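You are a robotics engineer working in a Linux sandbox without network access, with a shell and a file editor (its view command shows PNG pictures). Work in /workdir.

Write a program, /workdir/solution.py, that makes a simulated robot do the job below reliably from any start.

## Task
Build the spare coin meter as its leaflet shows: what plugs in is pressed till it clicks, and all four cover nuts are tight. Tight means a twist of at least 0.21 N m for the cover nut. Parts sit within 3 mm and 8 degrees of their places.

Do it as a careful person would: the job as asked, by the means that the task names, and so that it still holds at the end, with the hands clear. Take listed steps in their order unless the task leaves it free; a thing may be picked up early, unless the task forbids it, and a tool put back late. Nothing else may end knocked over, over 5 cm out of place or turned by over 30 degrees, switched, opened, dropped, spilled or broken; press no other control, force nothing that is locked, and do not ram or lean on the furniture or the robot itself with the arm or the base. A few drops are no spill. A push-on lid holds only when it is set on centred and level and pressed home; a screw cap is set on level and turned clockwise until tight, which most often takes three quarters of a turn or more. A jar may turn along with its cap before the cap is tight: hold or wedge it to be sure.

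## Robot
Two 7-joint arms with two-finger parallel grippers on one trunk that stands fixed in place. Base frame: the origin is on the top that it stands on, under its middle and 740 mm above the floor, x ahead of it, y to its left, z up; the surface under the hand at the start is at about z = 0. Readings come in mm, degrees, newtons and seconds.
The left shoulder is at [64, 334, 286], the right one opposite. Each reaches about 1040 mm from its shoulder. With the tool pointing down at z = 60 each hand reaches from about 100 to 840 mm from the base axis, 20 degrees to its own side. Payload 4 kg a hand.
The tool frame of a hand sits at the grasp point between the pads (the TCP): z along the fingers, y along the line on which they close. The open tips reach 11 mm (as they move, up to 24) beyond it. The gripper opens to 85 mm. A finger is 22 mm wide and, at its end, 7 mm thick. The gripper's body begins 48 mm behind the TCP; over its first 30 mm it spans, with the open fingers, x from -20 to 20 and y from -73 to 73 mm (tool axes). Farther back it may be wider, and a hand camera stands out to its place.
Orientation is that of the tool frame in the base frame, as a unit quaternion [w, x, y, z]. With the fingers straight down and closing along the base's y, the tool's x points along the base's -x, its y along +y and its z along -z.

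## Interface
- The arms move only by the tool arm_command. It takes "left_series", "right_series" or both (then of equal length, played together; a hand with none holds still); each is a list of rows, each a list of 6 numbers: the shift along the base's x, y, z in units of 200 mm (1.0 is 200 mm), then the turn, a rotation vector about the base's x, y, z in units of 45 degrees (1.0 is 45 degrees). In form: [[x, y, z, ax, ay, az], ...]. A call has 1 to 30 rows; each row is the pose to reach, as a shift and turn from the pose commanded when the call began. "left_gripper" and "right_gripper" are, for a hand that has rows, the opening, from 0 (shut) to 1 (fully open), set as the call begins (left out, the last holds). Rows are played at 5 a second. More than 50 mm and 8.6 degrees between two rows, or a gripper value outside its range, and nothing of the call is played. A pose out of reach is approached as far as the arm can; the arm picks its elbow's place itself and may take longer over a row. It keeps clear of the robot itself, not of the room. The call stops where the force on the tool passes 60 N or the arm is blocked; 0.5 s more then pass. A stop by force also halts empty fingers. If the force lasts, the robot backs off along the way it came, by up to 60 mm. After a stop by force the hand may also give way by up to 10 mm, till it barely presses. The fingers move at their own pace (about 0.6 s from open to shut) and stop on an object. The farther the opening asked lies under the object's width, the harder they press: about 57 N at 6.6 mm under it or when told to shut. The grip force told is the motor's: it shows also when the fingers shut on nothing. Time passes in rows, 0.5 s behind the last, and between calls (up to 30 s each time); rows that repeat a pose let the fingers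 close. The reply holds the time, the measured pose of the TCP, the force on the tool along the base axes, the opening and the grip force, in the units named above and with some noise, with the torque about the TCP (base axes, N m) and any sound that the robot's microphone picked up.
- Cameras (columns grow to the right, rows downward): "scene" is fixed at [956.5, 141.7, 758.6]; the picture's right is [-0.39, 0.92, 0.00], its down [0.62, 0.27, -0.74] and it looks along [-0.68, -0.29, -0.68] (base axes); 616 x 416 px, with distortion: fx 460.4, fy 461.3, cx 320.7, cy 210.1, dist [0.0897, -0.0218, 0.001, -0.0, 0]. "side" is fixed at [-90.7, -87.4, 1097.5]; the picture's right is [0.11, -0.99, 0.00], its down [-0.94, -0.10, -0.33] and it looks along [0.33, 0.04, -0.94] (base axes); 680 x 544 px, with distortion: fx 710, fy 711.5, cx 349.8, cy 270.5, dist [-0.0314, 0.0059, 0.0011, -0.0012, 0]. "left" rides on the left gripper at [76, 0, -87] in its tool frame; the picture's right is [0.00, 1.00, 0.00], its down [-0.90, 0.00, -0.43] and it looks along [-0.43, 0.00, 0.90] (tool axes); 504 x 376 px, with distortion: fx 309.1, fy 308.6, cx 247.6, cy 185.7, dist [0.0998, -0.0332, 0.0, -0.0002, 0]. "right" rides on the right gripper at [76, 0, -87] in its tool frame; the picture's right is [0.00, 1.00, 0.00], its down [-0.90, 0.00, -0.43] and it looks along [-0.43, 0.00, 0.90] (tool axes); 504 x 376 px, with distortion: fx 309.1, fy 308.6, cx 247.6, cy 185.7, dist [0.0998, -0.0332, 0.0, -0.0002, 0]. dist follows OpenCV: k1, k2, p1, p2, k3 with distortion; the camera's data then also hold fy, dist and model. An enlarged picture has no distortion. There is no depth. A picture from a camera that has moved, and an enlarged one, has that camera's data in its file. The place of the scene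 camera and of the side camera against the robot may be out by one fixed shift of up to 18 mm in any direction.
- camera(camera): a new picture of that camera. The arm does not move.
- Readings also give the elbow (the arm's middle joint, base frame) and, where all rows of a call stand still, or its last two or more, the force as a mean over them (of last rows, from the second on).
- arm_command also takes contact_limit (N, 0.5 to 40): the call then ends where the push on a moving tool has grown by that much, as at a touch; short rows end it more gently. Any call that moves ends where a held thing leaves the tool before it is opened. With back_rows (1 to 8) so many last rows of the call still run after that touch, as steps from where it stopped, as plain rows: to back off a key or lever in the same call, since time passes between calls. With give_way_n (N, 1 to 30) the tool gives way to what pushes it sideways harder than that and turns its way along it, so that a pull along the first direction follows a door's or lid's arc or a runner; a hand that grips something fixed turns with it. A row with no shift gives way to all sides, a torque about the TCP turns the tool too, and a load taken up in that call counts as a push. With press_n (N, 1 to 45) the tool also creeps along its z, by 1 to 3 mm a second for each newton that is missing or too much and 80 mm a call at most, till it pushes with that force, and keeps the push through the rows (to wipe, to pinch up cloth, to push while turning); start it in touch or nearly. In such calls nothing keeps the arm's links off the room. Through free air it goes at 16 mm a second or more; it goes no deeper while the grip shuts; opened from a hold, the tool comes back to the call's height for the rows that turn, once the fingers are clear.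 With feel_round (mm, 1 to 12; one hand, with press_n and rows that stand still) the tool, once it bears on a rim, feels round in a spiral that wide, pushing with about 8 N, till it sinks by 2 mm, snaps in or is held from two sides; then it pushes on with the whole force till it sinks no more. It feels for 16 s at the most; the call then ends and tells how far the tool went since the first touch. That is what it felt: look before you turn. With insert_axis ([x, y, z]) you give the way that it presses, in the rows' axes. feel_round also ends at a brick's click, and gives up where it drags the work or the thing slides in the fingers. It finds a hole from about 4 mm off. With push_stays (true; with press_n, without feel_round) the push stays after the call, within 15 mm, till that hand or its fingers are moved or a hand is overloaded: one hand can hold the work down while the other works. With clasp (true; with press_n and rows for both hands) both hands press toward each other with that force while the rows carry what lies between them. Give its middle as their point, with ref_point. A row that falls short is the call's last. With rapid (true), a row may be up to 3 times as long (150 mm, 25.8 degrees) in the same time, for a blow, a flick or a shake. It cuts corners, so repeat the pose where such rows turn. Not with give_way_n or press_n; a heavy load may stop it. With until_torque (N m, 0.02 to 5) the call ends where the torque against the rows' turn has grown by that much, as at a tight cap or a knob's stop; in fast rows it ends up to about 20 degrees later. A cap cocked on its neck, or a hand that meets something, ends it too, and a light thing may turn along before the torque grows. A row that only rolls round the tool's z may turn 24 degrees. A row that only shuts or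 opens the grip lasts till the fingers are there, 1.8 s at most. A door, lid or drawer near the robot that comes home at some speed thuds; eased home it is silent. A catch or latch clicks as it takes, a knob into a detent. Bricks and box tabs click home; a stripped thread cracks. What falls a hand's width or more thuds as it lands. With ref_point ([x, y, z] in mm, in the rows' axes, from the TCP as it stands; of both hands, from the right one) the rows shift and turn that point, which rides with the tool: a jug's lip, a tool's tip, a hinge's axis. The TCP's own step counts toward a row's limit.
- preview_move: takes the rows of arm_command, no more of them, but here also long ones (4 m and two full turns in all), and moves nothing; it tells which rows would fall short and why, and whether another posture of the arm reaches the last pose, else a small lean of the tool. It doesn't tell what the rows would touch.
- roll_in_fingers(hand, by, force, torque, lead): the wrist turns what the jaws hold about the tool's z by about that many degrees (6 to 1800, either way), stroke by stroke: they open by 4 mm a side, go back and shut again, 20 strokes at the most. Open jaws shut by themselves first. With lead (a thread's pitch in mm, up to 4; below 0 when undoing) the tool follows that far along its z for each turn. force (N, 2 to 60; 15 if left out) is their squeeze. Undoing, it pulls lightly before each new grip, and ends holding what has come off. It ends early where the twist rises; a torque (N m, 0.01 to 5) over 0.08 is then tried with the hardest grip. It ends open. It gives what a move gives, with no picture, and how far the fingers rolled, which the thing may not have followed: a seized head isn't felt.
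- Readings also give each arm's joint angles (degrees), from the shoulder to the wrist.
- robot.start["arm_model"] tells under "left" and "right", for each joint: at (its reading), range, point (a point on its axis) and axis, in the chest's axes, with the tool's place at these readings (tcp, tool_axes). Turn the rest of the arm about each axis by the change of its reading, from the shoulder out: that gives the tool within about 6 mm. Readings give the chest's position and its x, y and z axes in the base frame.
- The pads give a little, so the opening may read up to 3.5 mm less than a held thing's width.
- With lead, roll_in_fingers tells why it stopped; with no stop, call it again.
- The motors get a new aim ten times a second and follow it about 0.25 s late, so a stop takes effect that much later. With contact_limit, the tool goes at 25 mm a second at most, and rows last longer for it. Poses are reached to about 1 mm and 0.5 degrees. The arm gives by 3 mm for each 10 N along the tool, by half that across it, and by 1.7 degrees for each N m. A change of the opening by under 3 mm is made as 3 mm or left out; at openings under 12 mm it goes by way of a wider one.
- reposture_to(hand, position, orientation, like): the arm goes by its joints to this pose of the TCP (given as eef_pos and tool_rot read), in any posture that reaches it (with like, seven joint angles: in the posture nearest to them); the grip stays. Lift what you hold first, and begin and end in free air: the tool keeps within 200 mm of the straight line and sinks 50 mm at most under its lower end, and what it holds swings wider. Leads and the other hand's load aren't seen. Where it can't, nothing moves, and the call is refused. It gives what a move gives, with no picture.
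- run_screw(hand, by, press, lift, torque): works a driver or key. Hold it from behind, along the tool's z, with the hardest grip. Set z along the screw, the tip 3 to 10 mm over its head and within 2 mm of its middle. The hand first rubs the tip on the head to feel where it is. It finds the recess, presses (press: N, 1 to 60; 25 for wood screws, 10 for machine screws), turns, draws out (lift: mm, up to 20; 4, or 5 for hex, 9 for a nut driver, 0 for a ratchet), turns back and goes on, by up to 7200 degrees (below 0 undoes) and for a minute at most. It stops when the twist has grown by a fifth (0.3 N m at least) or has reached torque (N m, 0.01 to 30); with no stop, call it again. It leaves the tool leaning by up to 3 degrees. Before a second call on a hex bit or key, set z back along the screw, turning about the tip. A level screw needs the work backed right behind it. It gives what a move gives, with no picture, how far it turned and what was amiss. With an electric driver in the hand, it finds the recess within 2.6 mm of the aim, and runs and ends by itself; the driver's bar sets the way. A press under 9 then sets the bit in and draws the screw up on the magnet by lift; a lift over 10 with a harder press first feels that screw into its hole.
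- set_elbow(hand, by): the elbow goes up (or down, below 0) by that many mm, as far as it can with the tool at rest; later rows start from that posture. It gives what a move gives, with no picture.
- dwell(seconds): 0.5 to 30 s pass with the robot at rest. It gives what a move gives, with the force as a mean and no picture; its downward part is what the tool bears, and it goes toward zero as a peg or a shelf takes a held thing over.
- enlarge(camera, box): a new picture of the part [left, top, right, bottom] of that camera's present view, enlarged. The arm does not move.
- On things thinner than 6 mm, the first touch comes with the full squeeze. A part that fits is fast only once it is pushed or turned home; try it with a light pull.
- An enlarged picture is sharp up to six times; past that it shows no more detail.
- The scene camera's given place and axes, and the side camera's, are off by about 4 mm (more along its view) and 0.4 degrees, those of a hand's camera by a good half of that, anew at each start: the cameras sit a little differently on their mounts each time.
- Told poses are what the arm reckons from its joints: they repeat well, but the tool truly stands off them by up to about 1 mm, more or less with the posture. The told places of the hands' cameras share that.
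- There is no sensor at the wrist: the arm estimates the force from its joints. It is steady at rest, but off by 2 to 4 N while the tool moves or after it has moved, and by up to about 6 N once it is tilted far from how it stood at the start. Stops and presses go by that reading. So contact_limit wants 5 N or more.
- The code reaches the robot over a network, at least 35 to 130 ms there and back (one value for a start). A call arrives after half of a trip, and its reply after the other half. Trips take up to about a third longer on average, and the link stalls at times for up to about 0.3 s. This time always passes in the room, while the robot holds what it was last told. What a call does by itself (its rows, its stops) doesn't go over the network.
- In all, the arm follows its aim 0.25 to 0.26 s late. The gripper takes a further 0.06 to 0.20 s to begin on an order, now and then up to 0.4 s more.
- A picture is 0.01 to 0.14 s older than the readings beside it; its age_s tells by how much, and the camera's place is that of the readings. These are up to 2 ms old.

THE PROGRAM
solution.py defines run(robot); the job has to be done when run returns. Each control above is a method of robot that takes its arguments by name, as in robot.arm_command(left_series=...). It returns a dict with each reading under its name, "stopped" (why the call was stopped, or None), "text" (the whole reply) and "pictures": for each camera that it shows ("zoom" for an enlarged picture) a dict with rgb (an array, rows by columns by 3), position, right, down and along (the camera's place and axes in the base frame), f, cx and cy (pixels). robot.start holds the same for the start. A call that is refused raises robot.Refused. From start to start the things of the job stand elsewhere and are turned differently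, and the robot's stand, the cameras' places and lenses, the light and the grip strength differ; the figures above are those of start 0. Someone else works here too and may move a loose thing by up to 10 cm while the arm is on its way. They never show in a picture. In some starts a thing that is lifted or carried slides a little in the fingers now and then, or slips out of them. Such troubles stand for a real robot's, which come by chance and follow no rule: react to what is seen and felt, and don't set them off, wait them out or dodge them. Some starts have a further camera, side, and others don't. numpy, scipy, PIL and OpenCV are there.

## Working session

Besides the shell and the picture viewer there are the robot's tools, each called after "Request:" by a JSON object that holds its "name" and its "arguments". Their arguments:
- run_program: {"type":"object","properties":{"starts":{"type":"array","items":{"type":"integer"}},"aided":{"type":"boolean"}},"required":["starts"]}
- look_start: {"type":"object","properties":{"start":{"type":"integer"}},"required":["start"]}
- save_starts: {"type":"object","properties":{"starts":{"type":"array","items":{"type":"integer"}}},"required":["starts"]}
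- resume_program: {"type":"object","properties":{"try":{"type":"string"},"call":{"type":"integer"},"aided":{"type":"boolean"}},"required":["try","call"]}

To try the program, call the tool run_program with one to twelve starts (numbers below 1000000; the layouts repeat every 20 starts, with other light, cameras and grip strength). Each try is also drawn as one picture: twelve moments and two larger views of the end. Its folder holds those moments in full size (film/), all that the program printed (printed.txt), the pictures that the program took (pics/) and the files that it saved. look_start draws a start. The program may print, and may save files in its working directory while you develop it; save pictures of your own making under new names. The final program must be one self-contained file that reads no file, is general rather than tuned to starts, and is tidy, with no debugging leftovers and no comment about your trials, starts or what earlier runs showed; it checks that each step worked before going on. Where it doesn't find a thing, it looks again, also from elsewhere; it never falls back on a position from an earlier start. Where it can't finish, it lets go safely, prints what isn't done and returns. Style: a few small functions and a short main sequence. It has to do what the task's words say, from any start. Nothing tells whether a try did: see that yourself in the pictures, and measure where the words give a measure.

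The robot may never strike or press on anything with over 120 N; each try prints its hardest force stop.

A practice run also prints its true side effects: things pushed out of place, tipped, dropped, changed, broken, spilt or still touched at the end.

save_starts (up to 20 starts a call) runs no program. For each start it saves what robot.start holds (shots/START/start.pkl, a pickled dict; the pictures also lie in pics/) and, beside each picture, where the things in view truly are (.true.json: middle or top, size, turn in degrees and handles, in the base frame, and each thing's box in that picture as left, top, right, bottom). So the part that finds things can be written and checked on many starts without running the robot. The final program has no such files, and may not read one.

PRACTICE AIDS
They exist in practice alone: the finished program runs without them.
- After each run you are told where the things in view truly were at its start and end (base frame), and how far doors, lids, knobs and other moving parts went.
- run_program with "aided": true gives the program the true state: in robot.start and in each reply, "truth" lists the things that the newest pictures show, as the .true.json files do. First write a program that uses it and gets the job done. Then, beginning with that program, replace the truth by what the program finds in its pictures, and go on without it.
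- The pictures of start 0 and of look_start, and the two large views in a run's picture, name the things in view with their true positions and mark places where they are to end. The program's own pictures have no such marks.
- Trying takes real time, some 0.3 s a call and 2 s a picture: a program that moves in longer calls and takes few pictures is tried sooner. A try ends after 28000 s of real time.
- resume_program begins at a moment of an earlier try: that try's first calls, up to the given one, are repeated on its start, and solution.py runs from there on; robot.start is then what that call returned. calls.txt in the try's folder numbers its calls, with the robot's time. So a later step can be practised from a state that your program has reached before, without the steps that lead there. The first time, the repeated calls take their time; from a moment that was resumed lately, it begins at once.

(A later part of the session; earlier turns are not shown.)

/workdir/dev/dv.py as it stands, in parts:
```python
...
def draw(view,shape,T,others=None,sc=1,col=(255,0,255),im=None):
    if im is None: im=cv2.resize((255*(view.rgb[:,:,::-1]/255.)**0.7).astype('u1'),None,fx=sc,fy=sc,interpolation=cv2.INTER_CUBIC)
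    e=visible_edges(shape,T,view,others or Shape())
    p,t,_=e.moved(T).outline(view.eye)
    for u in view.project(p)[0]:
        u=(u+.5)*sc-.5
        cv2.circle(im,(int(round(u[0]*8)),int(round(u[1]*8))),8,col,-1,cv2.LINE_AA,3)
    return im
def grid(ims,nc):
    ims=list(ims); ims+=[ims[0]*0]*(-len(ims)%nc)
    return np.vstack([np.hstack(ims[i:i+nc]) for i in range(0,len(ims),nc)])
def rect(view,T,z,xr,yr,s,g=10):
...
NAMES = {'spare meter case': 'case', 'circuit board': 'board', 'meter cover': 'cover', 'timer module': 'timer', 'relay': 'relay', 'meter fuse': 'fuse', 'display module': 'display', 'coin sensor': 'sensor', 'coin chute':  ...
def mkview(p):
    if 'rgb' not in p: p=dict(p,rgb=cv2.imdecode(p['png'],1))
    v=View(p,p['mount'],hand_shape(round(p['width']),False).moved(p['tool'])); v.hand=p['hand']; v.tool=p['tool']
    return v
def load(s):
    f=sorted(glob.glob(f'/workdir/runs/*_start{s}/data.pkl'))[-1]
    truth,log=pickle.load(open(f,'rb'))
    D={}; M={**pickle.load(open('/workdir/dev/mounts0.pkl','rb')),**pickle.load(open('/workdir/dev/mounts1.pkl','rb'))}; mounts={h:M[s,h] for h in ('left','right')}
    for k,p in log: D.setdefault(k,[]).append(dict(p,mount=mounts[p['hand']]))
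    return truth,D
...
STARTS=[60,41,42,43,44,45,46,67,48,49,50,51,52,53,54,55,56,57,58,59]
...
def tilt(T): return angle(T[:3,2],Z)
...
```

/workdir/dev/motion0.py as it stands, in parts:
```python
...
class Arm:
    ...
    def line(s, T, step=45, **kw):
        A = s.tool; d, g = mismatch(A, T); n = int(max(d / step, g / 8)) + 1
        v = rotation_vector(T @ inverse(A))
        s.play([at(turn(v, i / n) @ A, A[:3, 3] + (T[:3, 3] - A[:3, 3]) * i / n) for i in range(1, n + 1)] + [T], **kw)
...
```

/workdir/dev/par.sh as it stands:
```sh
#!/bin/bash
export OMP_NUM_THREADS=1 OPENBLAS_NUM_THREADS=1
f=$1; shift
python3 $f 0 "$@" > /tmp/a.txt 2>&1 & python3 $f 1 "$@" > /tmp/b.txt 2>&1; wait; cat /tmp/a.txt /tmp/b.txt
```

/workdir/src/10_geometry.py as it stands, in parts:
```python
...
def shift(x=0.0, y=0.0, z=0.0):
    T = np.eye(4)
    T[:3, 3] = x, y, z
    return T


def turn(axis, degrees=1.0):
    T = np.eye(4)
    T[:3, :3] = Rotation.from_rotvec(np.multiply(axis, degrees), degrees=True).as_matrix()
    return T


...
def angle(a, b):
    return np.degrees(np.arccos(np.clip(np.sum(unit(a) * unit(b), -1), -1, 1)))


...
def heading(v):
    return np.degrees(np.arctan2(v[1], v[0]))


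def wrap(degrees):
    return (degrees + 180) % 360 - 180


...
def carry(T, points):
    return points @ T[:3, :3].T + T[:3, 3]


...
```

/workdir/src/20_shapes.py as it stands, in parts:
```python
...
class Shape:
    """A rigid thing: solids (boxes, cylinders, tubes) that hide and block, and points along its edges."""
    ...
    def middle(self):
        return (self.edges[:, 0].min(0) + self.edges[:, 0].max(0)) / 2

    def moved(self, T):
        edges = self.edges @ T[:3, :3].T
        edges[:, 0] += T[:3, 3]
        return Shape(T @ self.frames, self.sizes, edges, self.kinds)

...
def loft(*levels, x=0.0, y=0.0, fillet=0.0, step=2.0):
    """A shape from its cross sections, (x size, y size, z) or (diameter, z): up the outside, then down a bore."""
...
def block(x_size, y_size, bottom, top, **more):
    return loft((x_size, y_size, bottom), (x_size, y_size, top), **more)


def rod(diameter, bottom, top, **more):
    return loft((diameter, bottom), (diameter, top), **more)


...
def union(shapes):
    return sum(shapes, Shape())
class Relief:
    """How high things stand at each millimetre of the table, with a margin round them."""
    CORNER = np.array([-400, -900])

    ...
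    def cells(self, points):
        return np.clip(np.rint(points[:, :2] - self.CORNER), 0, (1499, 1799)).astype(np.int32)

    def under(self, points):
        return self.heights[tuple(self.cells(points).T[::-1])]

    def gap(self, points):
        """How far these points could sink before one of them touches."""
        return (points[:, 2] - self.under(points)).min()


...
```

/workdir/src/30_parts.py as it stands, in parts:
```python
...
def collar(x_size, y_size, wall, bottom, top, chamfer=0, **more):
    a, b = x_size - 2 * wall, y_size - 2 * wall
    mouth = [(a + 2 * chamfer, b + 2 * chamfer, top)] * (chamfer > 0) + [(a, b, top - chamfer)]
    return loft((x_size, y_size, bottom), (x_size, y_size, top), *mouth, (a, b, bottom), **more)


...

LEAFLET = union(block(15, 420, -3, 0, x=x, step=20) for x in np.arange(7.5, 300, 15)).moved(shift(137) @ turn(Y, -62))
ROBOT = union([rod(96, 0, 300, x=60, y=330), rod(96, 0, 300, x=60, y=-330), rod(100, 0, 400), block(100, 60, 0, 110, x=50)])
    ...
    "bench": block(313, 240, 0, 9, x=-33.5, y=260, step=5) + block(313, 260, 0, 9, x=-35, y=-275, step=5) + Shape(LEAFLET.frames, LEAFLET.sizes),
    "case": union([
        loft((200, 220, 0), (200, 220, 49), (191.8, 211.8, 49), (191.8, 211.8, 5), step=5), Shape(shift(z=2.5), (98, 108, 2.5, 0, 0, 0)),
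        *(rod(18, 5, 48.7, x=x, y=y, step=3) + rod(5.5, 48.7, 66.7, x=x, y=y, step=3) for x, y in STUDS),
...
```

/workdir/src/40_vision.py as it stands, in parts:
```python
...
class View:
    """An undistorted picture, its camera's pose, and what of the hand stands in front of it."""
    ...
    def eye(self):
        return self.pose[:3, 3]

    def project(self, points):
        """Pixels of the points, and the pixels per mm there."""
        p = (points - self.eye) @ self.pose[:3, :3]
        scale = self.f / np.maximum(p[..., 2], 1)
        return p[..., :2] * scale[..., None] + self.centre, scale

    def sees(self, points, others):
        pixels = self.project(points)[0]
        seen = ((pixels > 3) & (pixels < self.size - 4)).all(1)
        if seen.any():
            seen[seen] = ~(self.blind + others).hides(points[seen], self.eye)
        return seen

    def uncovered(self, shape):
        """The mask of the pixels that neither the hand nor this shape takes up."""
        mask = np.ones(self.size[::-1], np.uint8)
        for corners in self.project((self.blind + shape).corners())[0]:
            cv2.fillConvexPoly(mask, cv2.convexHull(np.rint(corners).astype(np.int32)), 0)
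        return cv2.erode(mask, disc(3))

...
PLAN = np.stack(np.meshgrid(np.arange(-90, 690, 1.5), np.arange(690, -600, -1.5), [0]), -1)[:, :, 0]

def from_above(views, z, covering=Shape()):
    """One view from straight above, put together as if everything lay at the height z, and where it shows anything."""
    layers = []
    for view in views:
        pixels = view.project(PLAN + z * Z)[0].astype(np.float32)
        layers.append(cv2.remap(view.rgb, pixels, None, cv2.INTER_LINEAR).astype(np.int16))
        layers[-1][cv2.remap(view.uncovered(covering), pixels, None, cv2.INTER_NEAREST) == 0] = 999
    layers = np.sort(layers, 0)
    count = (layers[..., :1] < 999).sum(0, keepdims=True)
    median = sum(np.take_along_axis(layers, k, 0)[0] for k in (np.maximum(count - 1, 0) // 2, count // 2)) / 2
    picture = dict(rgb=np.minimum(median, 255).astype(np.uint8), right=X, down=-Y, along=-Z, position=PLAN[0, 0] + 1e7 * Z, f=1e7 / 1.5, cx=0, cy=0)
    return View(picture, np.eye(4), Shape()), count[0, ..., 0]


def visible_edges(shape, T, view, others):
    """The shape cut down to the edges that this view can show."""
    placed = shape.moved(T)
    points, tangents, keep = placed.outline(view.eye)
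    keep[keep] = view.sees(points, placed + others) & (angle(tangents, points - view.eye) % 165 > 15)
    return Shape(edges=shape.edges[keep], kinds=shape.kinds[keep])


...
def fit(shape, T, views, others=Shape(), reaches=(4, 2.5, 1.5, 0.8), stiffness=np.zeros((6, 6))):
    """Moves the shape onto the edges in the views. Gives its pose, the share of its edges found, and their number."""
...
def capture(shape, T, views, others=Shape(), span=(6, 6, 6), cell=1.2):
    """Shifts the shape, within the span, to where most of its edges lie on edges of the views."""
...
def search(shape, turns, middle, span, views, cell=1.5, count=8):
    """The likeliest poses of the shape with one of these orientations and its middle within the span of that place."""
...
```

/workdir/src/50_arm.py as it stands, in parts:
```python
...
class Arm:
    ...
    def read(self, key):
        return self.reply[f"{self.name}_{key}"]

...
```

```bash
cd /workdir && python3 - <<'E'
s=open('src/30_parts.py').read()
a=s.index('LEAFLET = ');b=s.index('    "case": union([')
s=s[:a]+'''ROBOT = union([*(rod(96, 0, 300, x=60, y=y) + block(30, 60, 0, 80, x=15, y=y) for y in (-330, 330)), rod(100, 0, 400), block(100, 60, 0, 110, x=50)])
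SLATS = union(block(10, 420, -3, 0, x=x, step=100) for x in range(5, 300, 10))

SHAPES = {
    "left mat": union([block(315, 240, 0, 9, step=5), *(block(150, 10, 9, 21, x=40, y=y, step=5) for y in (-55, 55))]),
    "right mat": union([block(314, 262, 0, 9, step=5), collar(23, 33, 5, 9, 17, y=-42), collar(25, 25, 5, 9, 17, x=2, y=-98),
                        *(block(80, 8, 9, 17, x=98, y=y, step=5) for y in (-3, 87))]),
    "leaflet": (Shape(SLATS.frames, SLATS.sizes) + loft((300, 420, 0), x=150, step=5)).moved(shift(z=3.5) @ turn(Y, -60)),
'''+s[b:]
open('src/30_parts.py','w').write(s)
s=open('src/40_vision.py').read()
a=s.index('def from_above');b=s.index('def visible_edges')
s=s[:a]+'''def from_above(views, z, covering=ROBOT, ground=None):
    """One view from straight above, put together as if everything lay at the height z (over the ground), and where it shows anything."""
    points = PLAN + Z * (z + ground.under(PLAN)[..., None] if ground else z)
    layers = []
    for view in views:
        pixels = view.project(points)[0].astype(np.float32)
        shown = cv2.remap(view.uncovered(covering), pixels, None, cv2.INTER_NEAREST) > 0
        if ground:
            rays = view.eye - points[shown]
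            shown[shown] = np.all([ground.gaps(points[shown] + rays * rise / rays[:, 2:]) > 0 for rise in (8, 16, 26, 38)], 0)
        layers.append(np.where(shown[..., None], cv2.remap(view.rgb, pixels, None, cv2.INTER_LINEAR), np.int16(999)))
    layers = np.sort(layers, 0)
    count = (layers[..., :1] < 999).sum(0, keepdims=True)
    median = sum(np.take_along_axis(layers, k, 0)[0] for k in (np.maximum(count - 1, 0) // 2, count // 2)) / 2
    picture = dict(rgb=np.minimum(median, 255).astype(np.uint8), right=X, down=-Y, along=-Z, position=PLAN[0, 0] + 1e7 * Z, f=1e7 / 1.5, cx=0, cy=0)
    return View(picture, np.eye(4), Shape()), count[0, ..., 0] > 0


'''+s[b:]
open('src/40_vision.py','w').write(s)
s=open('src/20_shapes.py').read()
s=s.replace('''        return np.clip(np.rint(points[:, :2] - self.CORNER), 0, (1499, 1799)).astype(np.int32)

    def under(self, points):
        return self.heights[tuple(self.cells(points).T[::-1])]

    def gap(self, points):
        """How far these points could sink before one of them touches."""
        return (points[:, 2] - self.under(points)).min()
''','''        return np.clip(np.rint(points[..., :2] - self.CORNER), 0, (1499, 1799)).astype(np.int32)

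    def under(self, points):
        cells = self.cells(points)
        return self.heights[cells[..., 1], cells[..., 0]]

    def gaps(self, points):
        return points[..., 2] - self.under(points)

    def gap(self, points):
        """How far these points could sink before one of them touches."""
        return self.gaps(points).min()
''').replace("    return sum(shapes, Shape())\nclass","    return sum(shapes, Shape())\n\n\nclass").rstrip()+"\n"
open('src/20_shapes.py','w').write(s)
E
cat > dev/k8.py <<'E'
exec(open('/workdir/dev/dv.py').read())
FLAT = np.diag([1e5, 1e5, 0, 0, 0, 300])
BIG={'case':(0,49,range(0,360,3)),'cover':(21,3,range(0,360,3)),'board':(17,5,range(0,360,4)),'token box':(9,40,range(0,180,5)),
     'left mat':(0,9,range(-10,11,2)),'right mat':(0,9,range(-10,11,2))}
def best_views(V,shape,T,count):
    points=carry(T,shape.edges[::10,0])
    return sorted(V,key=lambda v:-v.sees(points,Shape()).mean()+angle(v.eye-T[:3,3],Z)/300)[:count]
def find_big(V,kind,others):
    z0,level,yaws=BIG[kind]; sh=SHAPES[kind]
    plan=from_above(V,z0+level)[0]
    y,dy={'left mat':(300,250),'right mat':(-200,250)}.get(kind,(40,500))
    c=search(sh,[turn(Z,a) for a in yaws],np.array([330,y,z0+sh.middle[2]]),(240,dy,0),[plan],cell=3,count=3)
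    out=[]
    for T in c:
        W=best_views(V,sh,T,4)
        st=FLAT if z0==0 else np.zeros((6,6))
        T=capture(sh,T,W,others,span=(7,7,7*(z0>0)),cell=1.7)
        out.append(fit(sh,T,W,others,reaches=(4,3,2,1.2),stiffness=st))
    return sorted(out,key=lambda f:-f[1])
if __name__=='__main__':
  res={}
  for s in STARTS[int(sys.argv[1])::2]:
    t,D=load(s); V=[mkview(p) for p in D['survey']]; others=ROBOT; t0=time.time(); line=f'{s}'
    tr={NAMES[x['name']]:x for x in t}; res[s]={}
    for kind in BIG:
        r=find_big(V,kind,others); T,share,n=r[0]; others=others+SHAPES[kind].moved(T); res[s][kind]=T
        if 'mat' in kind: line+=f' | {T[:2,3].round()} {heading(T[:3,0]):.1f} {share:.2f}/{r[-1][1]:.2f}'
        else:
            e=np.linalg.norm(carry(T,SHAPES[kind].middle)-tr[kind]['centre']); dy=wrap(heading(T[:3,0])-tr[kind]['yaw'])
            if kind=='token box': dy=wrap(2*dy)/2
            line+=f' | {e:.1f} {dy:.0f} {tilt(T):.0f} {share:.2f}/{r[1][1]:.2f}'
    sh=SHAPES['leaflet']; T=res[s]['left mat']@shift(170,-260); W=best_views(V,sh,T,5)
    T=capture(sh,T,W,others,span=(40,40,0),cell=2.5); T,share,n=fit(sh,T,W,others,reaches=(4,3,2),stiffness=FLAT); res[s]['leaflet']=T
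    print(line,T[:2,3].round(),round(share,2),round(time.time()-t0),flush=True)
  pickle.dump(res,open(f'/workdir/dev/big{sys.argv[1]}.pkl','wb'))
E
dev/par.sh dev/k8.py
```

```text
60 | 1.1 0 0 0.63/0.26 | 1.2 -0 0 0.77/0.47 | 0.8 -0 0 0.57/0.20 | 1.5 0 0 0.62/0.33 | [311. 258.] -0.2 0.58/0.24 | [ 313. -272.] -0.0 0.46/0.28 [484.  -0.] 0.89 15
42 | 2.0 -0 0 0.47/0.28 | 1.7 -0 0 0.77/0.43 | 2.6 -0 1 0.47/0.26 | 2.6 0 0 0.56/0.18 | [364. 312.] -0.3 0.61/0.13 | [ 361. -220.] 0.5 0.46/0.26 [533.  52.] 0.6 14
44 | 1.6 0 0 0.49/0.37 | 1.0 -0 0 0.73/0.41 | 2.7 0 1 0.56/0.20 | 5.9 0 1 0.58/0.28 | [364. 165.] -0.1 0.32/0.16 | [ 365. -322.] -1.4 0.35/0.22 [535. -62.] 0.58 14
46 | 3.2 -0 0 0.55/0.29 | 3.3 0 1 0.75/0.37 | 2.5 0 2 0.47/0.20 | 3.0 0 1 0.62/0.23 | [342. 129.] 0.0 0.22/0.13 | [ 365. -119.] 0.1 0.46/0.27 [ 535. -110.] 0.27 15
48 | 1.2 -0 0 0.53/0.51 | 1.6 -0 0 0.67/0.44 | 2.0 0 1 0.54/0.23 | 1.7 0 1 0.65/0.24 | [358. 367.] 0.9 0.20/0.15 | [ 362. -120.] 0.4 0.48/0.29 [533. 152.] 0.78 15
50 | 1.5 -0 0 0.54/0.26 | 2.8 0 1 0.67/0.39 | 1.3 -0 1 0.51/0.20 | 1.6 -0 2 0.64/0.27 | [342. 189.] -0.9 0.19/0.11 | [ 363. -120.] -0.1 0.47/0.33 [ 533. -112.] 0.3 15
52 | 1.4 -1 0 0.63/0.34 | 1.2 -0 0 0.70/0.39 | 1.8 -0 0 0.54/0.28 | 2.3 -0 1 0.61/0.36 | [311. 260.] -0.2 0.45/0.19 | [ 315. -272.] -1.9 0.37/0.33 [484.  -1.] 0.87 15
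54 | 1.3 0 0 0.51/0.24 | 1.3 0 0 0.77/0.44 | 1.4 0 1 0.44/0.22 | 4.2 0 1 0.55/0.19 | [362. 312.] -0.1 0.58/0.12 | [ 363. -222.] 0.5 0.38/0.23 [533.  52.] 0.81 15
56 | 1.1 0 0 0.43/0.24 | 1.9 -0 0 0.72/0.44 | 1.4 0 1 0.52/0.23 | 2.7 0 2 0.45/0.35 | [364. 210.] 0.0 0.57/0.22 | [ 362. -321.] 0.4 0.45/0.27 [533. -49.] 0.56 13
58 | 0.7 -1 0 0.58/0.26 | 0.3 -0 0 0.82/0.47 | 1.4 0 1 0.48/0.19 | 2.8 -1 0 0.59/0.36 | [362. 311.] -0.1 0.56/0.16 | [ 363. -223.] -0.1 0.41/0.23 [534.  50.] 0.76 13
41 | 1.3 0 0 0.49/0.27 | 1.5 -0 0 0.69/0.39 | 2.4 -0 1 0.50/0.22 | 6.0 -0 1 0.52/0.23 | [313. 360.] -0.3 0.51/0.17 | [ 305. -170.] -1.5 0.31/0.24 [484. 100.] 0.66 15
43 | 2.6 0 0 0.51/0.21 | 1.8 0 1 0.76/0.42 | 2.9 0 2 0.48/0.23 | 2.0 0 2 0.65/0.28 | [383. 129.] -0.1 0.21/0.15 | [ 363. -121.] 0.0 0.46/0.31 [ 521. -112.] 0.39 13
45 | 1.5 0 0 0.53/0.20 | 1.9 -0 0 0.76/0.43 | 2.9 0 0 0.55/0.24 | 2.0 0 2 0.57/0.18 | [364. 312.] -0.2 0.64/0.19 | [ 361. -219.] 0.3 0.48/0.30 [535.  51.] 0.56 13
67 | 1.7 0 0 0.61/0.58 | 1.3 0 1 0.67/0.44 | 2.0 -0 10 0.55/0.26 | 2.8 0 0 0.63/0.21 | [362. 213.] 0.1 0.47/0.17 | [ 363. -321.] 0.4 0.39/0.27 [534. -49.] 0.94 14
49 | 1.4 0 0 0.58/0.28 | 1.5 0 1 0.65/0.43 | 1.2 0 0 0.58/0.25 | 2.2 -0 0 0.61/0.28 | [356. 213.] 0.0 0.45/0.20 | [ 362. -322.] 0.2 0.45/0.25 [533. -49.] 0.87 15
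51 | 2.5 0 0 0.53/0.28 | 2.7 -0 0 0.63/0.36 | 3.8 0 1 0.52/0.23 | 5.1 0 3 0.49/0.34 | [356. 228.] 3.2 0.36/0.10 | [ 367. -271.] -2.3 0.35/0.29 [536.  -6.] 0.26 15
53 | 2.8 0 0 0.56/0.31 | 2.9 -0 0 0.61/0.34 | 3.3 0 1 0.56/0.26 | 3.3 0 1 0.58/0.22 | [313. 261.] -0.4 0.43/0.22 | [ 315. -271.] -0.0 0.40/0.22 [485.   2.] 0.82 16
55 | 1.0 0 0 0.51/0.23 | 2.9 -0 1 0.69/0.41 | 2.0 0 0 0.63/0.17 | 2.0 -0 0 0.62/0.46 | [366. 212.] 0.1 0.52/0.18 | [ 363. -320.] 0.2 0.42/0.22 [533. -49.] 0.67 14
57 | 0.8 -0 0 0.61/0.32 | 1.2 -0 0 0.77/0.47 | 0.7 -0 0 0.58/0.27 | 1.0 -0 1 0.63/0.19 | [360. 168.] -2.0 0.24/0.18 | [ 362. -323.] 0.0 0.40/0.30 [535. -59.] 0.27 13
59 | 1.5 0 0 0.60/0.28 | 0.9 -0 0 0.73/0.70 | 0.9 0 1 0.48/0.20 | 1.5 0 1 0.56/0.25 | [375. 167.] 1.0 0.20/0.16 | [ 362. -121.] 0.2 0.46/0.25 [ 520. -109.] 0.35 12
```

```bash
cd /workdir && python3 - <<'E'
s=open('src/30_parts.py').read()
a=s.index('SLATS = ');b=s.index('    "case": union([')
s=s[:a]+'''
SHAPES = {
    "left mat": block(315, 240, 0, 9, step=5) + solid(block(150, 10, 9, 21, x=40, y=y) for y in (-55, 55)),
    "right mat": (block(314, 262, 0, 9, step=5) + collar(23, 33, 5, 9, 17, y=-42) + collar(25, 25, 5, 9, 17, x=2, y=-98)
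                  + solid(block(80, 8, 9, 17, x=98, y=y) for y in (-3, 87))),
    "leaflet": (loft((300, 420, 0), x=150, step=5) + solid(block(10, 420, -3, 0, x=x, step=100) for x in range(5, 300, 10))
                ).moved(shift(z=3.5) @ turn(Y, -60)),
'''+s[b:]
s=s.replace("Shape(shift(z=2.5), (98, 108, 2.5, 0, 0, 0))","solid([block(196, 216, 0, 5)])")
open('src/30_parts.py','w').write(s)
s=open('src/20_shapes.py').read()
s=s.replace('''    return sum(shapes, Shape())
''','''    return sum(shapes, Shape())


def solid(shapes):
    """These shapes without their edges."""
    return union(Shape(shape.frames, shape.sizes) for shape in shapes)
''')
open('src/20_shapes.py','w').write(s)
s=open('dev/k8.py').read()
s=s.replace(""",
     'left mat':(0,9,range(-10,11,2)),'right mat':(0,9,range(-10,11,2))}""","}")
a=s.index("    sh=SHAPES['leaflet']");b=s.index("  pickle.dump")
s=s[:a]+'''    BENCH={'left mat':shift(0,260),'right mat':shift(0,-270),'leaflet':shift(170,0)}
    sh=union(SHAPES[k].moved(T) for k,T in BENCH.items() if 'mat' in k)
    B=search(sh,[turn(Z,a) for a in range(-10,11,1)],np.array([330,40,sh.middle[2]]),(150,250,0),[from_above(V,9)[0]],cell=4,count=1)[0]
    for kind,T in BENCH.items():
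        sh=SHAPES[kind]; T=B@T; W=best_views(V,sh,T,5)
        T=capture(sh,T,W,others,span=(20,20,0),cell=2); T,share,n=fit(sh,T,W,others,reaches=(4,3,2),stiffness=FLAT); res[s][kind]=T
        line+=f' | {T[:3,3].round()} {heading(T[:3,0]):.1f} {share:.2f}'
    print(line[:3],line[line.index('['):],round(time.time()-t0),flush=True)
'''+s[b:]
open('dev/k8.py','w').write(s)
E
dev/par.sh dev/k8.py
```

```text
60  [311. 258.  -0.] -0.2 0.57 | [ 313. -272.   -0.] -0.2 0.43 | [484.  -0.  -0.] -0.1 0.89 13
42  [360. 312.  -0.] -0.2 0.52 | [ 361. -221.    0.] 0.3 0.41 | [535.  51.  -0.] -0.1 0.67 12
44  [364. 211.   0.] -0.0 0.50 | [ 364. -322.   -0.] -0.2 0.37 | [535. -50.  -0.] 0.2 0.78 13
46  [363. 419.   0.] 0.6 0.40 | [ 365. -120.   -0.] 0.3 0.39 | [536. 151.   0.] -0.1 0.74 13
48  [362. 411.  -0.] -0.0 0.65 | [ 362. -120.   -0.] 0.5 0.46 | [533. 152.   0.] -0.2 0.78 13
50  [370. 411.  -0.] -0.4 0.44 | [ 363. -120.   -0.] -0.0 0.42 | [534. 150.   0.] -0.2 0.85 12
52  [312. 260.  -0.] -0.1 0.43 | [ 312. -272.   -0.] 0.5 0.40 | [484.  -1.   0.] -0.1 0.87 13
54  [362. 312.  -0.] -0.0 0.55 | [ 363. -222.   -0.] 0.3 0.32 | [533.  52.  -0.] -0.1 0.80 12
56  [364. 210.  -0.] 0.1 0.50 | [ 362. -321.   -0.] 0.5 0.41 | [533. -49.  -0.] -0.2 0.56 11
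58  [362. 311.  -0.] -0.1 0.50 | [ 364. -223.   -0.] -0.1 0.36 | [534.  49.  -0.] 0.2 0.71 12
41  [313. 361.  -0.] -0.5 0.48 | [ 304. -169.   -0.] -0.8 0.30 | [484. 100.  -0.] 0.1 0.66 12
43  [371. 408.  -0.] 0.1 0.49 | [ 363. -122.   -0.] 0.3 0.41 | [535. 151.  -0.] -0.1 0.76 12
45  [361. 312.  -0.] -0.2 0.56 | [ 362. -219.    0.] 0.5 0.44 | [535.  51.  -0.] -0.2 0.61 13
67  [362. 212.  -0.] 0.2 0.44 | [ 363. -321.   -0.] 0.2 0.35 | [534. -49.   0.] 0.0 0.94 12
49  [363. 211.  -0.] -0.1 0.44 | [ 362. -321.   -0.] -0.0 0.42 | [534. -49.   0.] -0.1 0.81 13
51  [354. 268.  -0.] 1.8 0.37 | [ 365. -272.   -0.] 0.7 0.40 | [536.   1.  -0.] 0.0 0.71 12
53  [314. 261.  -0.] -0.1 0.44 | [ 314. -270.   -0.] 0.1 0.36 | [485.   2.   0.] -0.1 0.82 13
55  [365. 211.  -0.] 0.2 0.48 | [ 363. -320.   -0.] 0.3 0.42 | [533. -49.  -0.] 0.2 0.67 12
57  [358. 209.  -0.] 0.5 0.43 | [ 361. -323.   -0.] 0.1 0.39 | [533. -51.   0.] -0.1 0.93 11
59  [343. 408.  -0.] 0.6 0.57 | [ 362. -122.   -0.] 0.1 0.40 | [534. 151.   0.] 0.1 0.74 11
```

```bash
cd /workdir && cat > dev/k12.py <<'E'
exec(open('/workdir/dev/k8.py').read().split("if __name")[0])
big={**pickle.load(open('/workdir/dev/big0.pkl','rb')),**pickle.load(open('/workdir/dev/big1.pkl','rb'))}
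s=43
t,D=load(s); V=[mkview(p) for p in D['survey']]
others=union(SHAPES[k].moved(T) for k,T in big[s].items() if k in BIG)
sh=SHAPES['left mat'];T=big[s]['left mat']
cv2.imwrite('/workdir/dev/m.png',grid([draw(v,sh,T,others,sc=1.3) for v in best_views(V,sh,T,4)],2))
E
python3 dev/k12.py
```

```text
(no output)
```

View /workdir/dev/m.png

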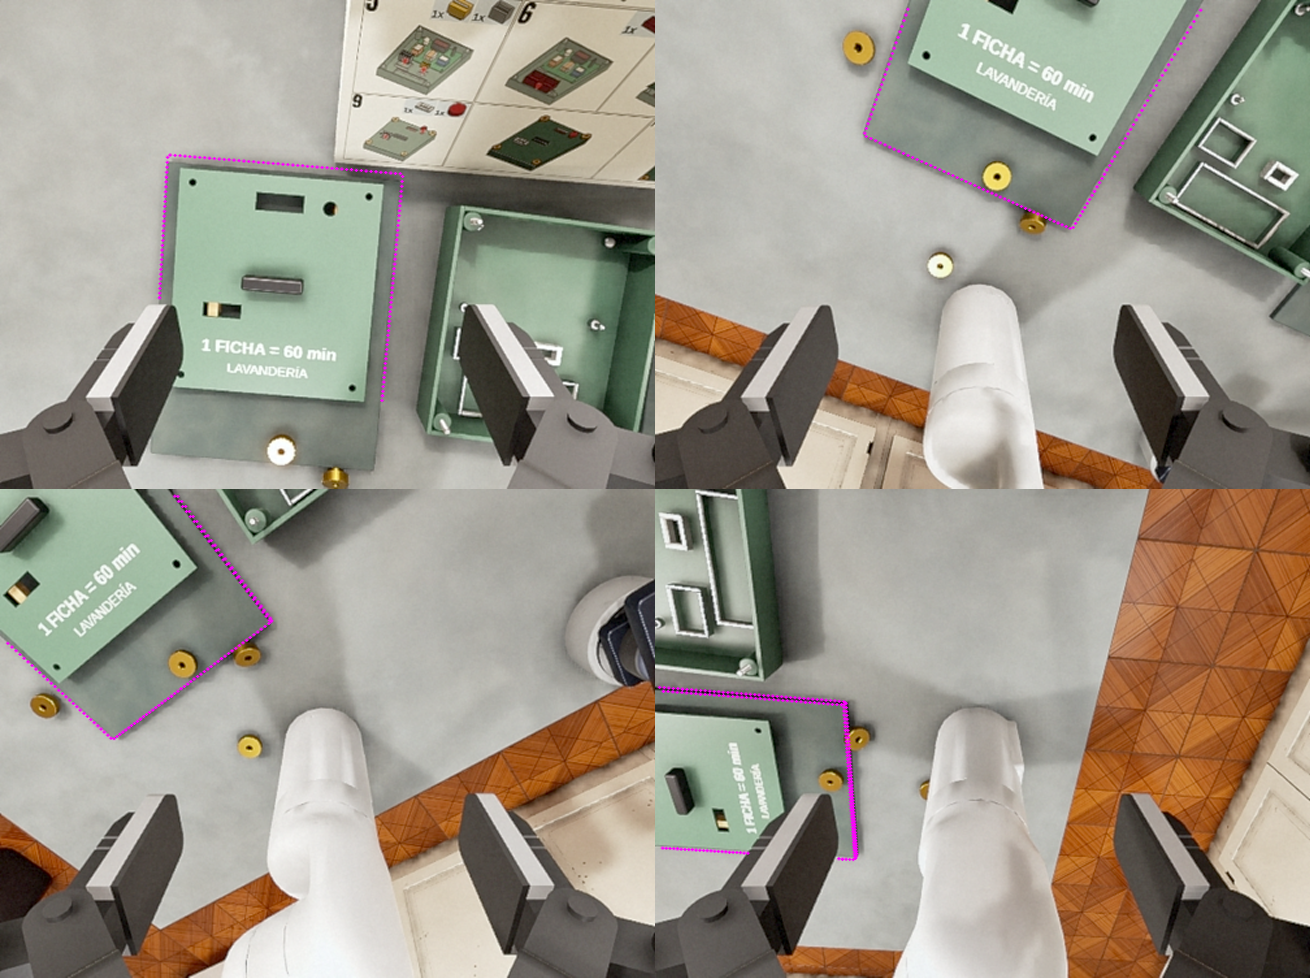

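```bash
cd /workdir && cat > dev/k12.py <<'E'
exec(open('/workdir/dev/dv.py').read())
ims=[]
for s in (43,45,48):
  t,D=load(s); tr={NAMES[x['name']]:x for x in t}
  B=shift(tr['cover']['centre'][0],tr['cover']['centre'][1])
  V=[mkview(p) for p in D['tile']]
  for c in ((-190,-115),(-190,115),(110,115),(110,-115)):
    P=carry(B,np.array([*c,9.]))
    v=min([v for v in V if v.sees(P[None]+[[20,20,0],[-20,-20,0],[20,-20,0],[-20,20,0]],Shape()).all()],key=lambda v:angle(v.eye-P,Z))
    print((v.eye-P).round(),end=' ')
    ims.append(rect(v,B,9,(c[0]-30,c[0]+30),(c[1]-30,c[1]+30),5))
cv2.imwrite('/workdir/dev/m.png',grid(ims,4))
E
python3 dev/k12.py
```

```text
[  53. -111.  425.] [102. -77. 425.] [ -35. -159.  425.] [-35.  71. 425.] [ 51. -11. 423.] [102.  20. 425.] [-37. -62. 424.] [-65. -49. 424.] [  50. -107.  418.] [ 99. -79. 419.] [ -35. -159.  417.] [-35.  71. 417.] 
```

View /workdir/dev/m.png

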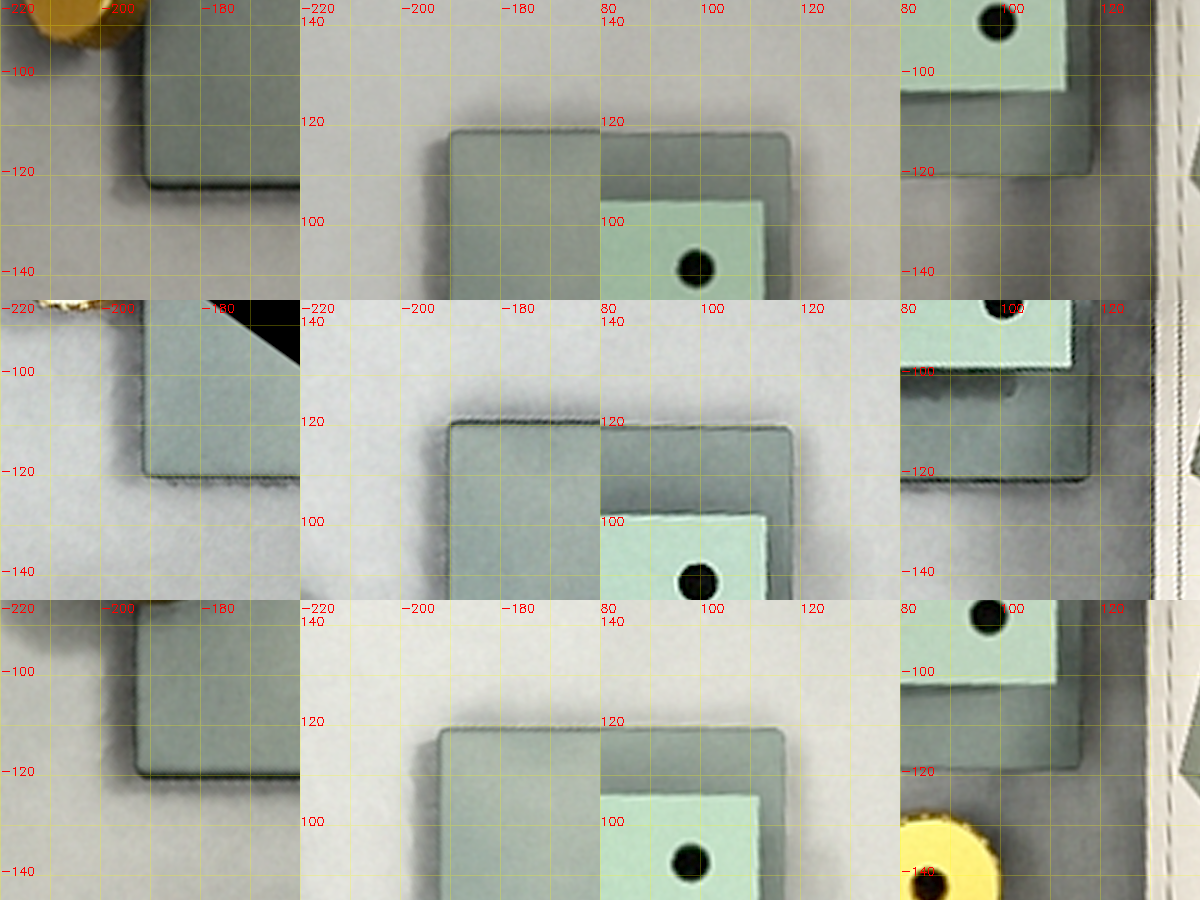

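```bash
cd /workdir && sed -i 's/(43,45,48)/(43,45)/; s/\[1\])$/[1]-260)/; s/((-190,-115),(-190,115),(110,115),(110,-115))/((-190,-395),(-190,-145),(110,-145),(110,-395))/' dev/k12.py && python3 dev/k12.py
```

```text
[-129.  161.  420.] [104.  18. 425.] [-63. 143. 426.] [-64.  94. 419.] [  97. -104.  417.] [105.  71. 417.] [-63. -56. 417.] [-35. -23. 417.] 
```

View /workdir/dev/m.png

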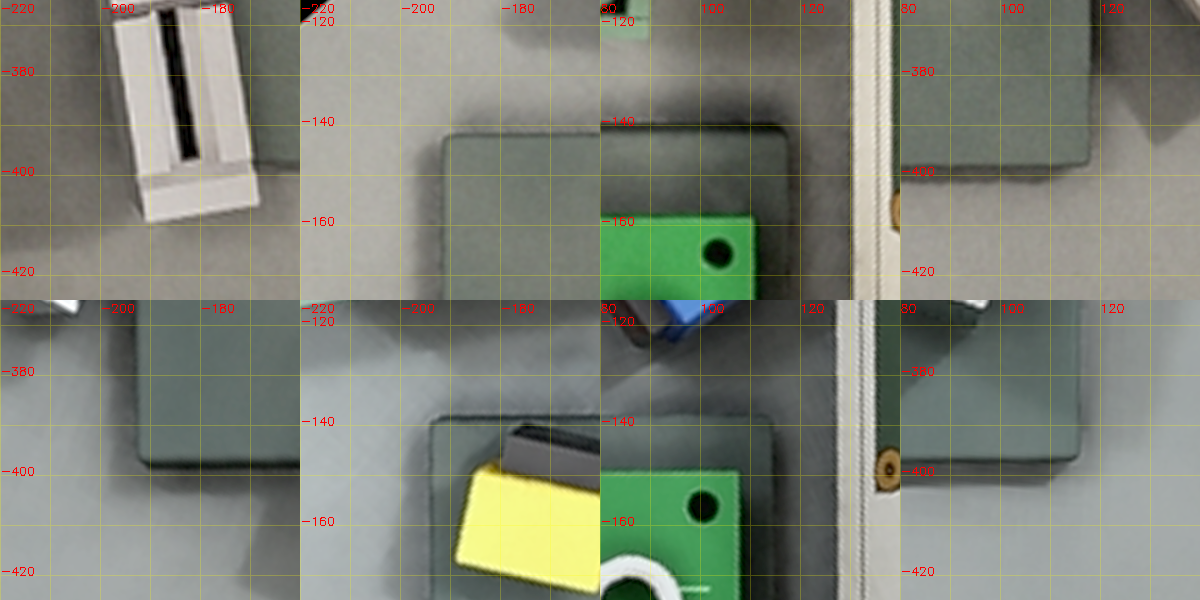

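```bash
cd /workdir && python3 - <<'E'
s=open('src/30_parts.py').read()
s=s.replace("block(315, 240, 0, 9, step=5)","block(309, 240, 0, 9, step=5)").replace("x=40, y=y) for y in (-55","x=36, y=y) for y in (-55")
s=s.replace("block(314, 262, 0, 9, step=5) + collar(23, 33, 5, 9, 17, y=-42) + collar(25, 25, 5, 9, 17, x=2, y=-98)","block(309, 258, 0, 9, step=5) + collar(23, 33, 5, 9, 17, x=-3.5, y=-43.5) + collar(25, 25, 5, 9, 17, x=-1, y=-100)").replace("x=98, y=y) for y in (-3, 87)","x=95, y=y) for y in (-4, 86)")
open('src/30_parts.py','w').write(s)
E
sed -i "s/'leaflet':shift(170,0)/'leaflet':shift(168,0)/" dev/k8.py; dev/par.sh dev/k8.py | cut -c1-110
cat > dev/k15.py <<'E'
exec(open('/workdir/dev/dv.py').read())
big={**pickle.load(open('/workdir/dev/big0.pkl','rb')),**pickle.load(open('/workdir/dev/big1.pkl','rb'))}
out={}
for s in STARTS[int(sys.argv[1])::2]:
    t,D=load(s); V=[mkview(p) for p in D['survey']]
    known=union(SHAPES[k].moved(T) for k,T in big[s].items())
    t0=time.time()
    ground=Relief(known,0)
    P,shown=from_above(V,10,ROBOT+SHAPES['leaflet'].moved(big[s]['leaflet']),ground)
    out[s]=(P.rgb,shown,ground.under(PLAN),t)
print(time.time()-t0)
pickle.dump(out,open(f'/workdir/dev/plan{sys.argv[1]}.pkl','wb'))
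E
dev/par.sh dev/k15.py; cat > dev/k12.py <<'E'
exec(open('/workdir/dev/dv.py').read())
PL={**pickle.load(open('/workdir/dev/plan0.pkl','rb')),**pickle.load(open('/workdir/dev/plan1.pkl','rb'))}
cv2.imwrite('/workdir/dev/m.png',grid([PL[s][0][150:820,40:470,::-1] for s in (52,54,56)],3))
E
python3 dev/k12.py
```

```text
60  [316. 258.  -0.] -0.3 0.59 | [ 317. -270.   -0.] -0.2 0.48 | [484.  -0.  -0.] -0.2 0.82 12
42  [361. 312.  -0.] -0.2 0.52 | [ 364. -218.    0.] 0.4 0.42 | [535.  51.  -0.] -0.1 0.67 12
44  [367. 210.  -0.] 0.4 0.45 | [ 367. -320.   -0.] -0.0 0.40 | [535. -50.  -0.] 0.2 0.78 11
46  [365. 419.  -0.] 0.7 0.44 | [ 368. -119.   -0.] 0.4 0.35 | [536. 151.   0.] -0.1 0.74 11
48  [359. 411.  -0.] -0.0 0.65 | [ 366. -118.   -0.] 0.3 0.45 | [533. 152.   0.] -0.2 0.78 11
50  [367. 411.  -0.] -0.4 0.49 | [ 366. -117.    0.] -0.1 0.38 | [534. 150.   0.] -0.2 0.85 10
52  [311. 259.  -0.] 0.5 0.40 | [ 315. -270.   -0.] 0.4 0.45 | [484.  -1.   0.] -0.1 0.87 11
54  [357. 312.  -0.] 0.0 0.54 | [ 366. -220.   -0.] 0.5 0.38 | [533.  52.  -0.] -0.1 0.80 12
56  [361. 206.  -0.] 0.1 0.46 | [ 366. -319.   -0.] 0.3 0.45 | [533. -49.  -0.] -0.2 0.56 12
58  [365. 310.  -0.] -0.1 0.58 | [ 367. -220.   -0.] 0.0 0.43 | [534.  50.   0.] 0.1 0.76 12
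41  [310. 359.  -0.] 0.1 0.51 | [ 306. -168.    0.] 0.4 0.31 | [484. 100.  -0.] 0.2 0.66 12
43  [368. 408.  -0.] 0.1 0.53 | [ 366. -120.   -0.] 0.5 0.42 | [535. 151.  -0.] -0.1 0.76 12
45  [367. 311.  -0.] -0.1 0.60 | [ 365. -217.    0.] 0.4 0.50 | [535.  51.  -0.] -0.2 0.61 11
67  [359. 211.  -0.] 0.7 0.42 | [ 366. -319.   -0.] 0.6 0.41 | [534. -49.   0.] 0.0 0.94 11
49  [360. 212.  -0.] 0.2 0.44 | [ 366. -320.   -0.] -0.2 0.49 | [534. -49.   0.] -0.1 0.81 11
51  [357. 268.  -0.] 2.0 0.43 | [ 369. -269.   -0.] 0.2 0.43 | [536.   1.  -0.] 0.0 0.71 11
53  [318. 261.  -0.] -0.2 0.45 | [ 317. -268.   -0.] 0.2 0.41 | [485.   2.   0.] -0.1 0.82 12
55  [362. 211.  -0.] 0.3 0.46 | [ 367. -318.   -0.] -0.1 0.44 | [533. -49.  -0.] 0.2 0.67 12
57  [360. 210.   0.] -0.1 0.50 | [ 365. -321.   -0.] -0.1 0.42 | [533. -51.   0.] -0.0 0.91 12
59  [340. 408.  -0.] 0.9 0.53 | [ 365. -120.   -0.] 0.5 0.43 | [537. 152.  -0.] 1.5 0.41 11
1.0281033515930176
0.9157233238220215
```

View /workdir/dev/m.png

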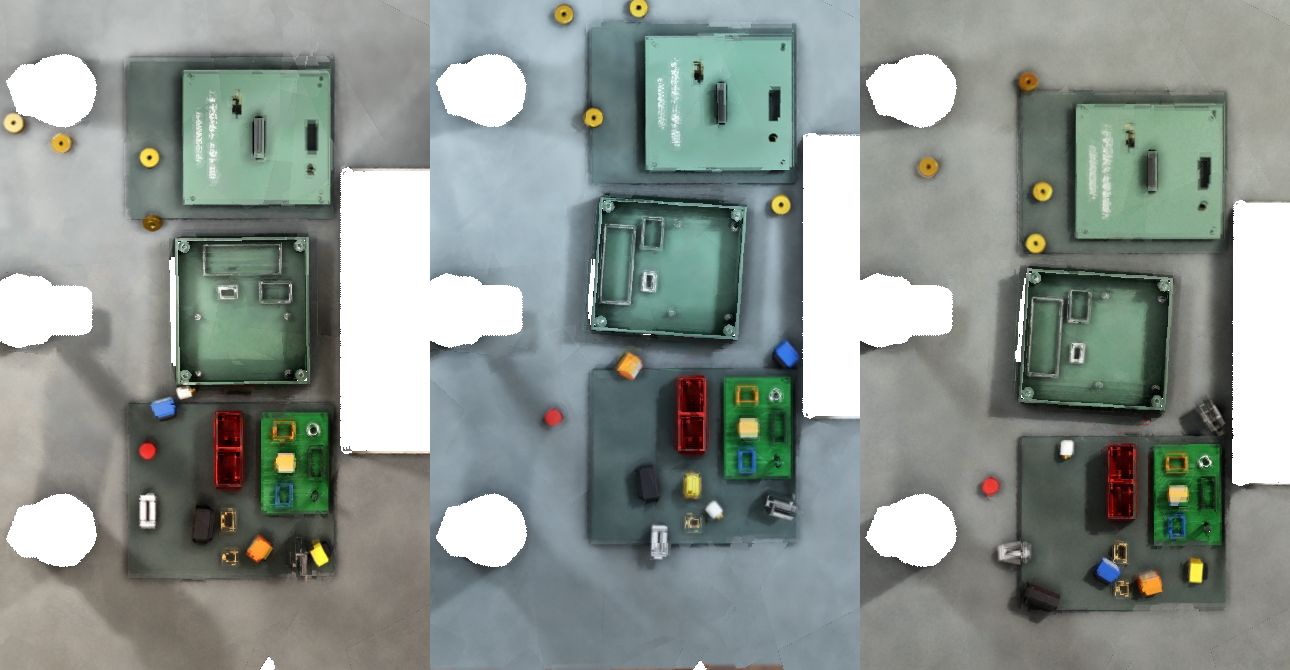

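```bash
cd /workdir && cat > dev/k16.py <<'E'
exec(open('/workdir/dev/dv.py').read())
PL={**pickle.load(open('/workdir/dev/plan0.pkl','rb')),**pickle.load(open('/workdir/dev/plan1.pkl','rb'))}
F={}
for s in STARTS:
    rgb,shown,g,t=PL[s]
    L=np.log(rgb+10.).astype('f4'); tab=np.median(L[shown&(g==0)],0); L-=tab
    F.setdefault('mat',[]).append(np.median(L[shown&(np.abs(g-9)<1)],0))
    F.setdefault('table',[]).append(np.exp(tab))
    for x in t:
        k=NAMES[x['name']]
        if k in('case','cover','board','token box'): continue
        m=np.linalg.norm(PLAN[...,:2]-x['centre'][:2],axis=2)<8
        F.setdefault(k,[]).append(np.median(L[m&shown],0))
for k,f in F.items():
    f=np.array(f); d=f.mean(1); a=f[:,0]-f[:,1]; b=(f[:,0]+f[:,1])/2-f[:,2]
    print(k.ljust(11),*(np.percentile(q,[0,10,50,90,100]) for q in (d,a,b)))
E
python3 dev/k16.py
```

```text
mat         [-0.6  -0.56 -0.5  -0.44 -0.42] [-0.17 -0.16 -0.11 -0.1  -0.1 ] [-0.05 -0.04 -0.02  0.    0.02]
table       [139.   139.97 153.   161.27 167.  ] [-11.   -4.1   1.5   8.1  14. ] [-13.5   -4.9    2.75  13.05  16.  ]
chute       [-1.32 -1.25 -0.64 -0.25  0.15] [-0.22 -0.16 -0.01  0.04  0.05] [-0.03 -0.01  0.02  0.05  0.07]
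relay       [-1.02 -0.13  0.01  0.23  0.55] [-0.05  0.12  0.32  0.41  0.48] [-0.06  0.11  1.03  1.2   1.27]
timer       [-0.92 -0.34 -0.1   0.48  0.55] [-0.75 -0.73 -0.48 -0.02 -0.  ] [-1.03 -1.02 -0.74 -0.01  0.  ]
display     [-1.32 -1.21 -1.   -0.86 -0.8 ] [-0.04 -0.02  0.03  0.2   1.35] [-0.08 -0.05 -0.01  0.11  0.83]
fuse        [0.41 0.44 0.49 0.55 0.56] [-0.08 -0.04 -0.    0.02  0.04] [-0.05 -0.04  0.    0.05  0.06]
sensor      [-0.24  0.11  0.17  0.22  0.25] [-0.05 -0.03  0.03  0.08  0.13] [0.65 0.8  1.   1.1  1.18]
nut         [-0.9  -0.52 -0.05  0.11  0.36] [-0.01  0.08  0.16  0.27  0.44] [0.26 0.87 1.08 1.33 1.52]
cap         [-0.63 -0.51 -0.38 -0.28 -0.2 ] [0.98 1.08 1.2  1.32 1.34] [0.53 0.59 0.66 0.73 0.73]
mouthpiece  [-0.18  0.02  0.16  0.3   0.33] [-0.07 -0.03  0.01  0.04  0.07] [-0.07 -0.04 -0.01  0.03  0.07]
```

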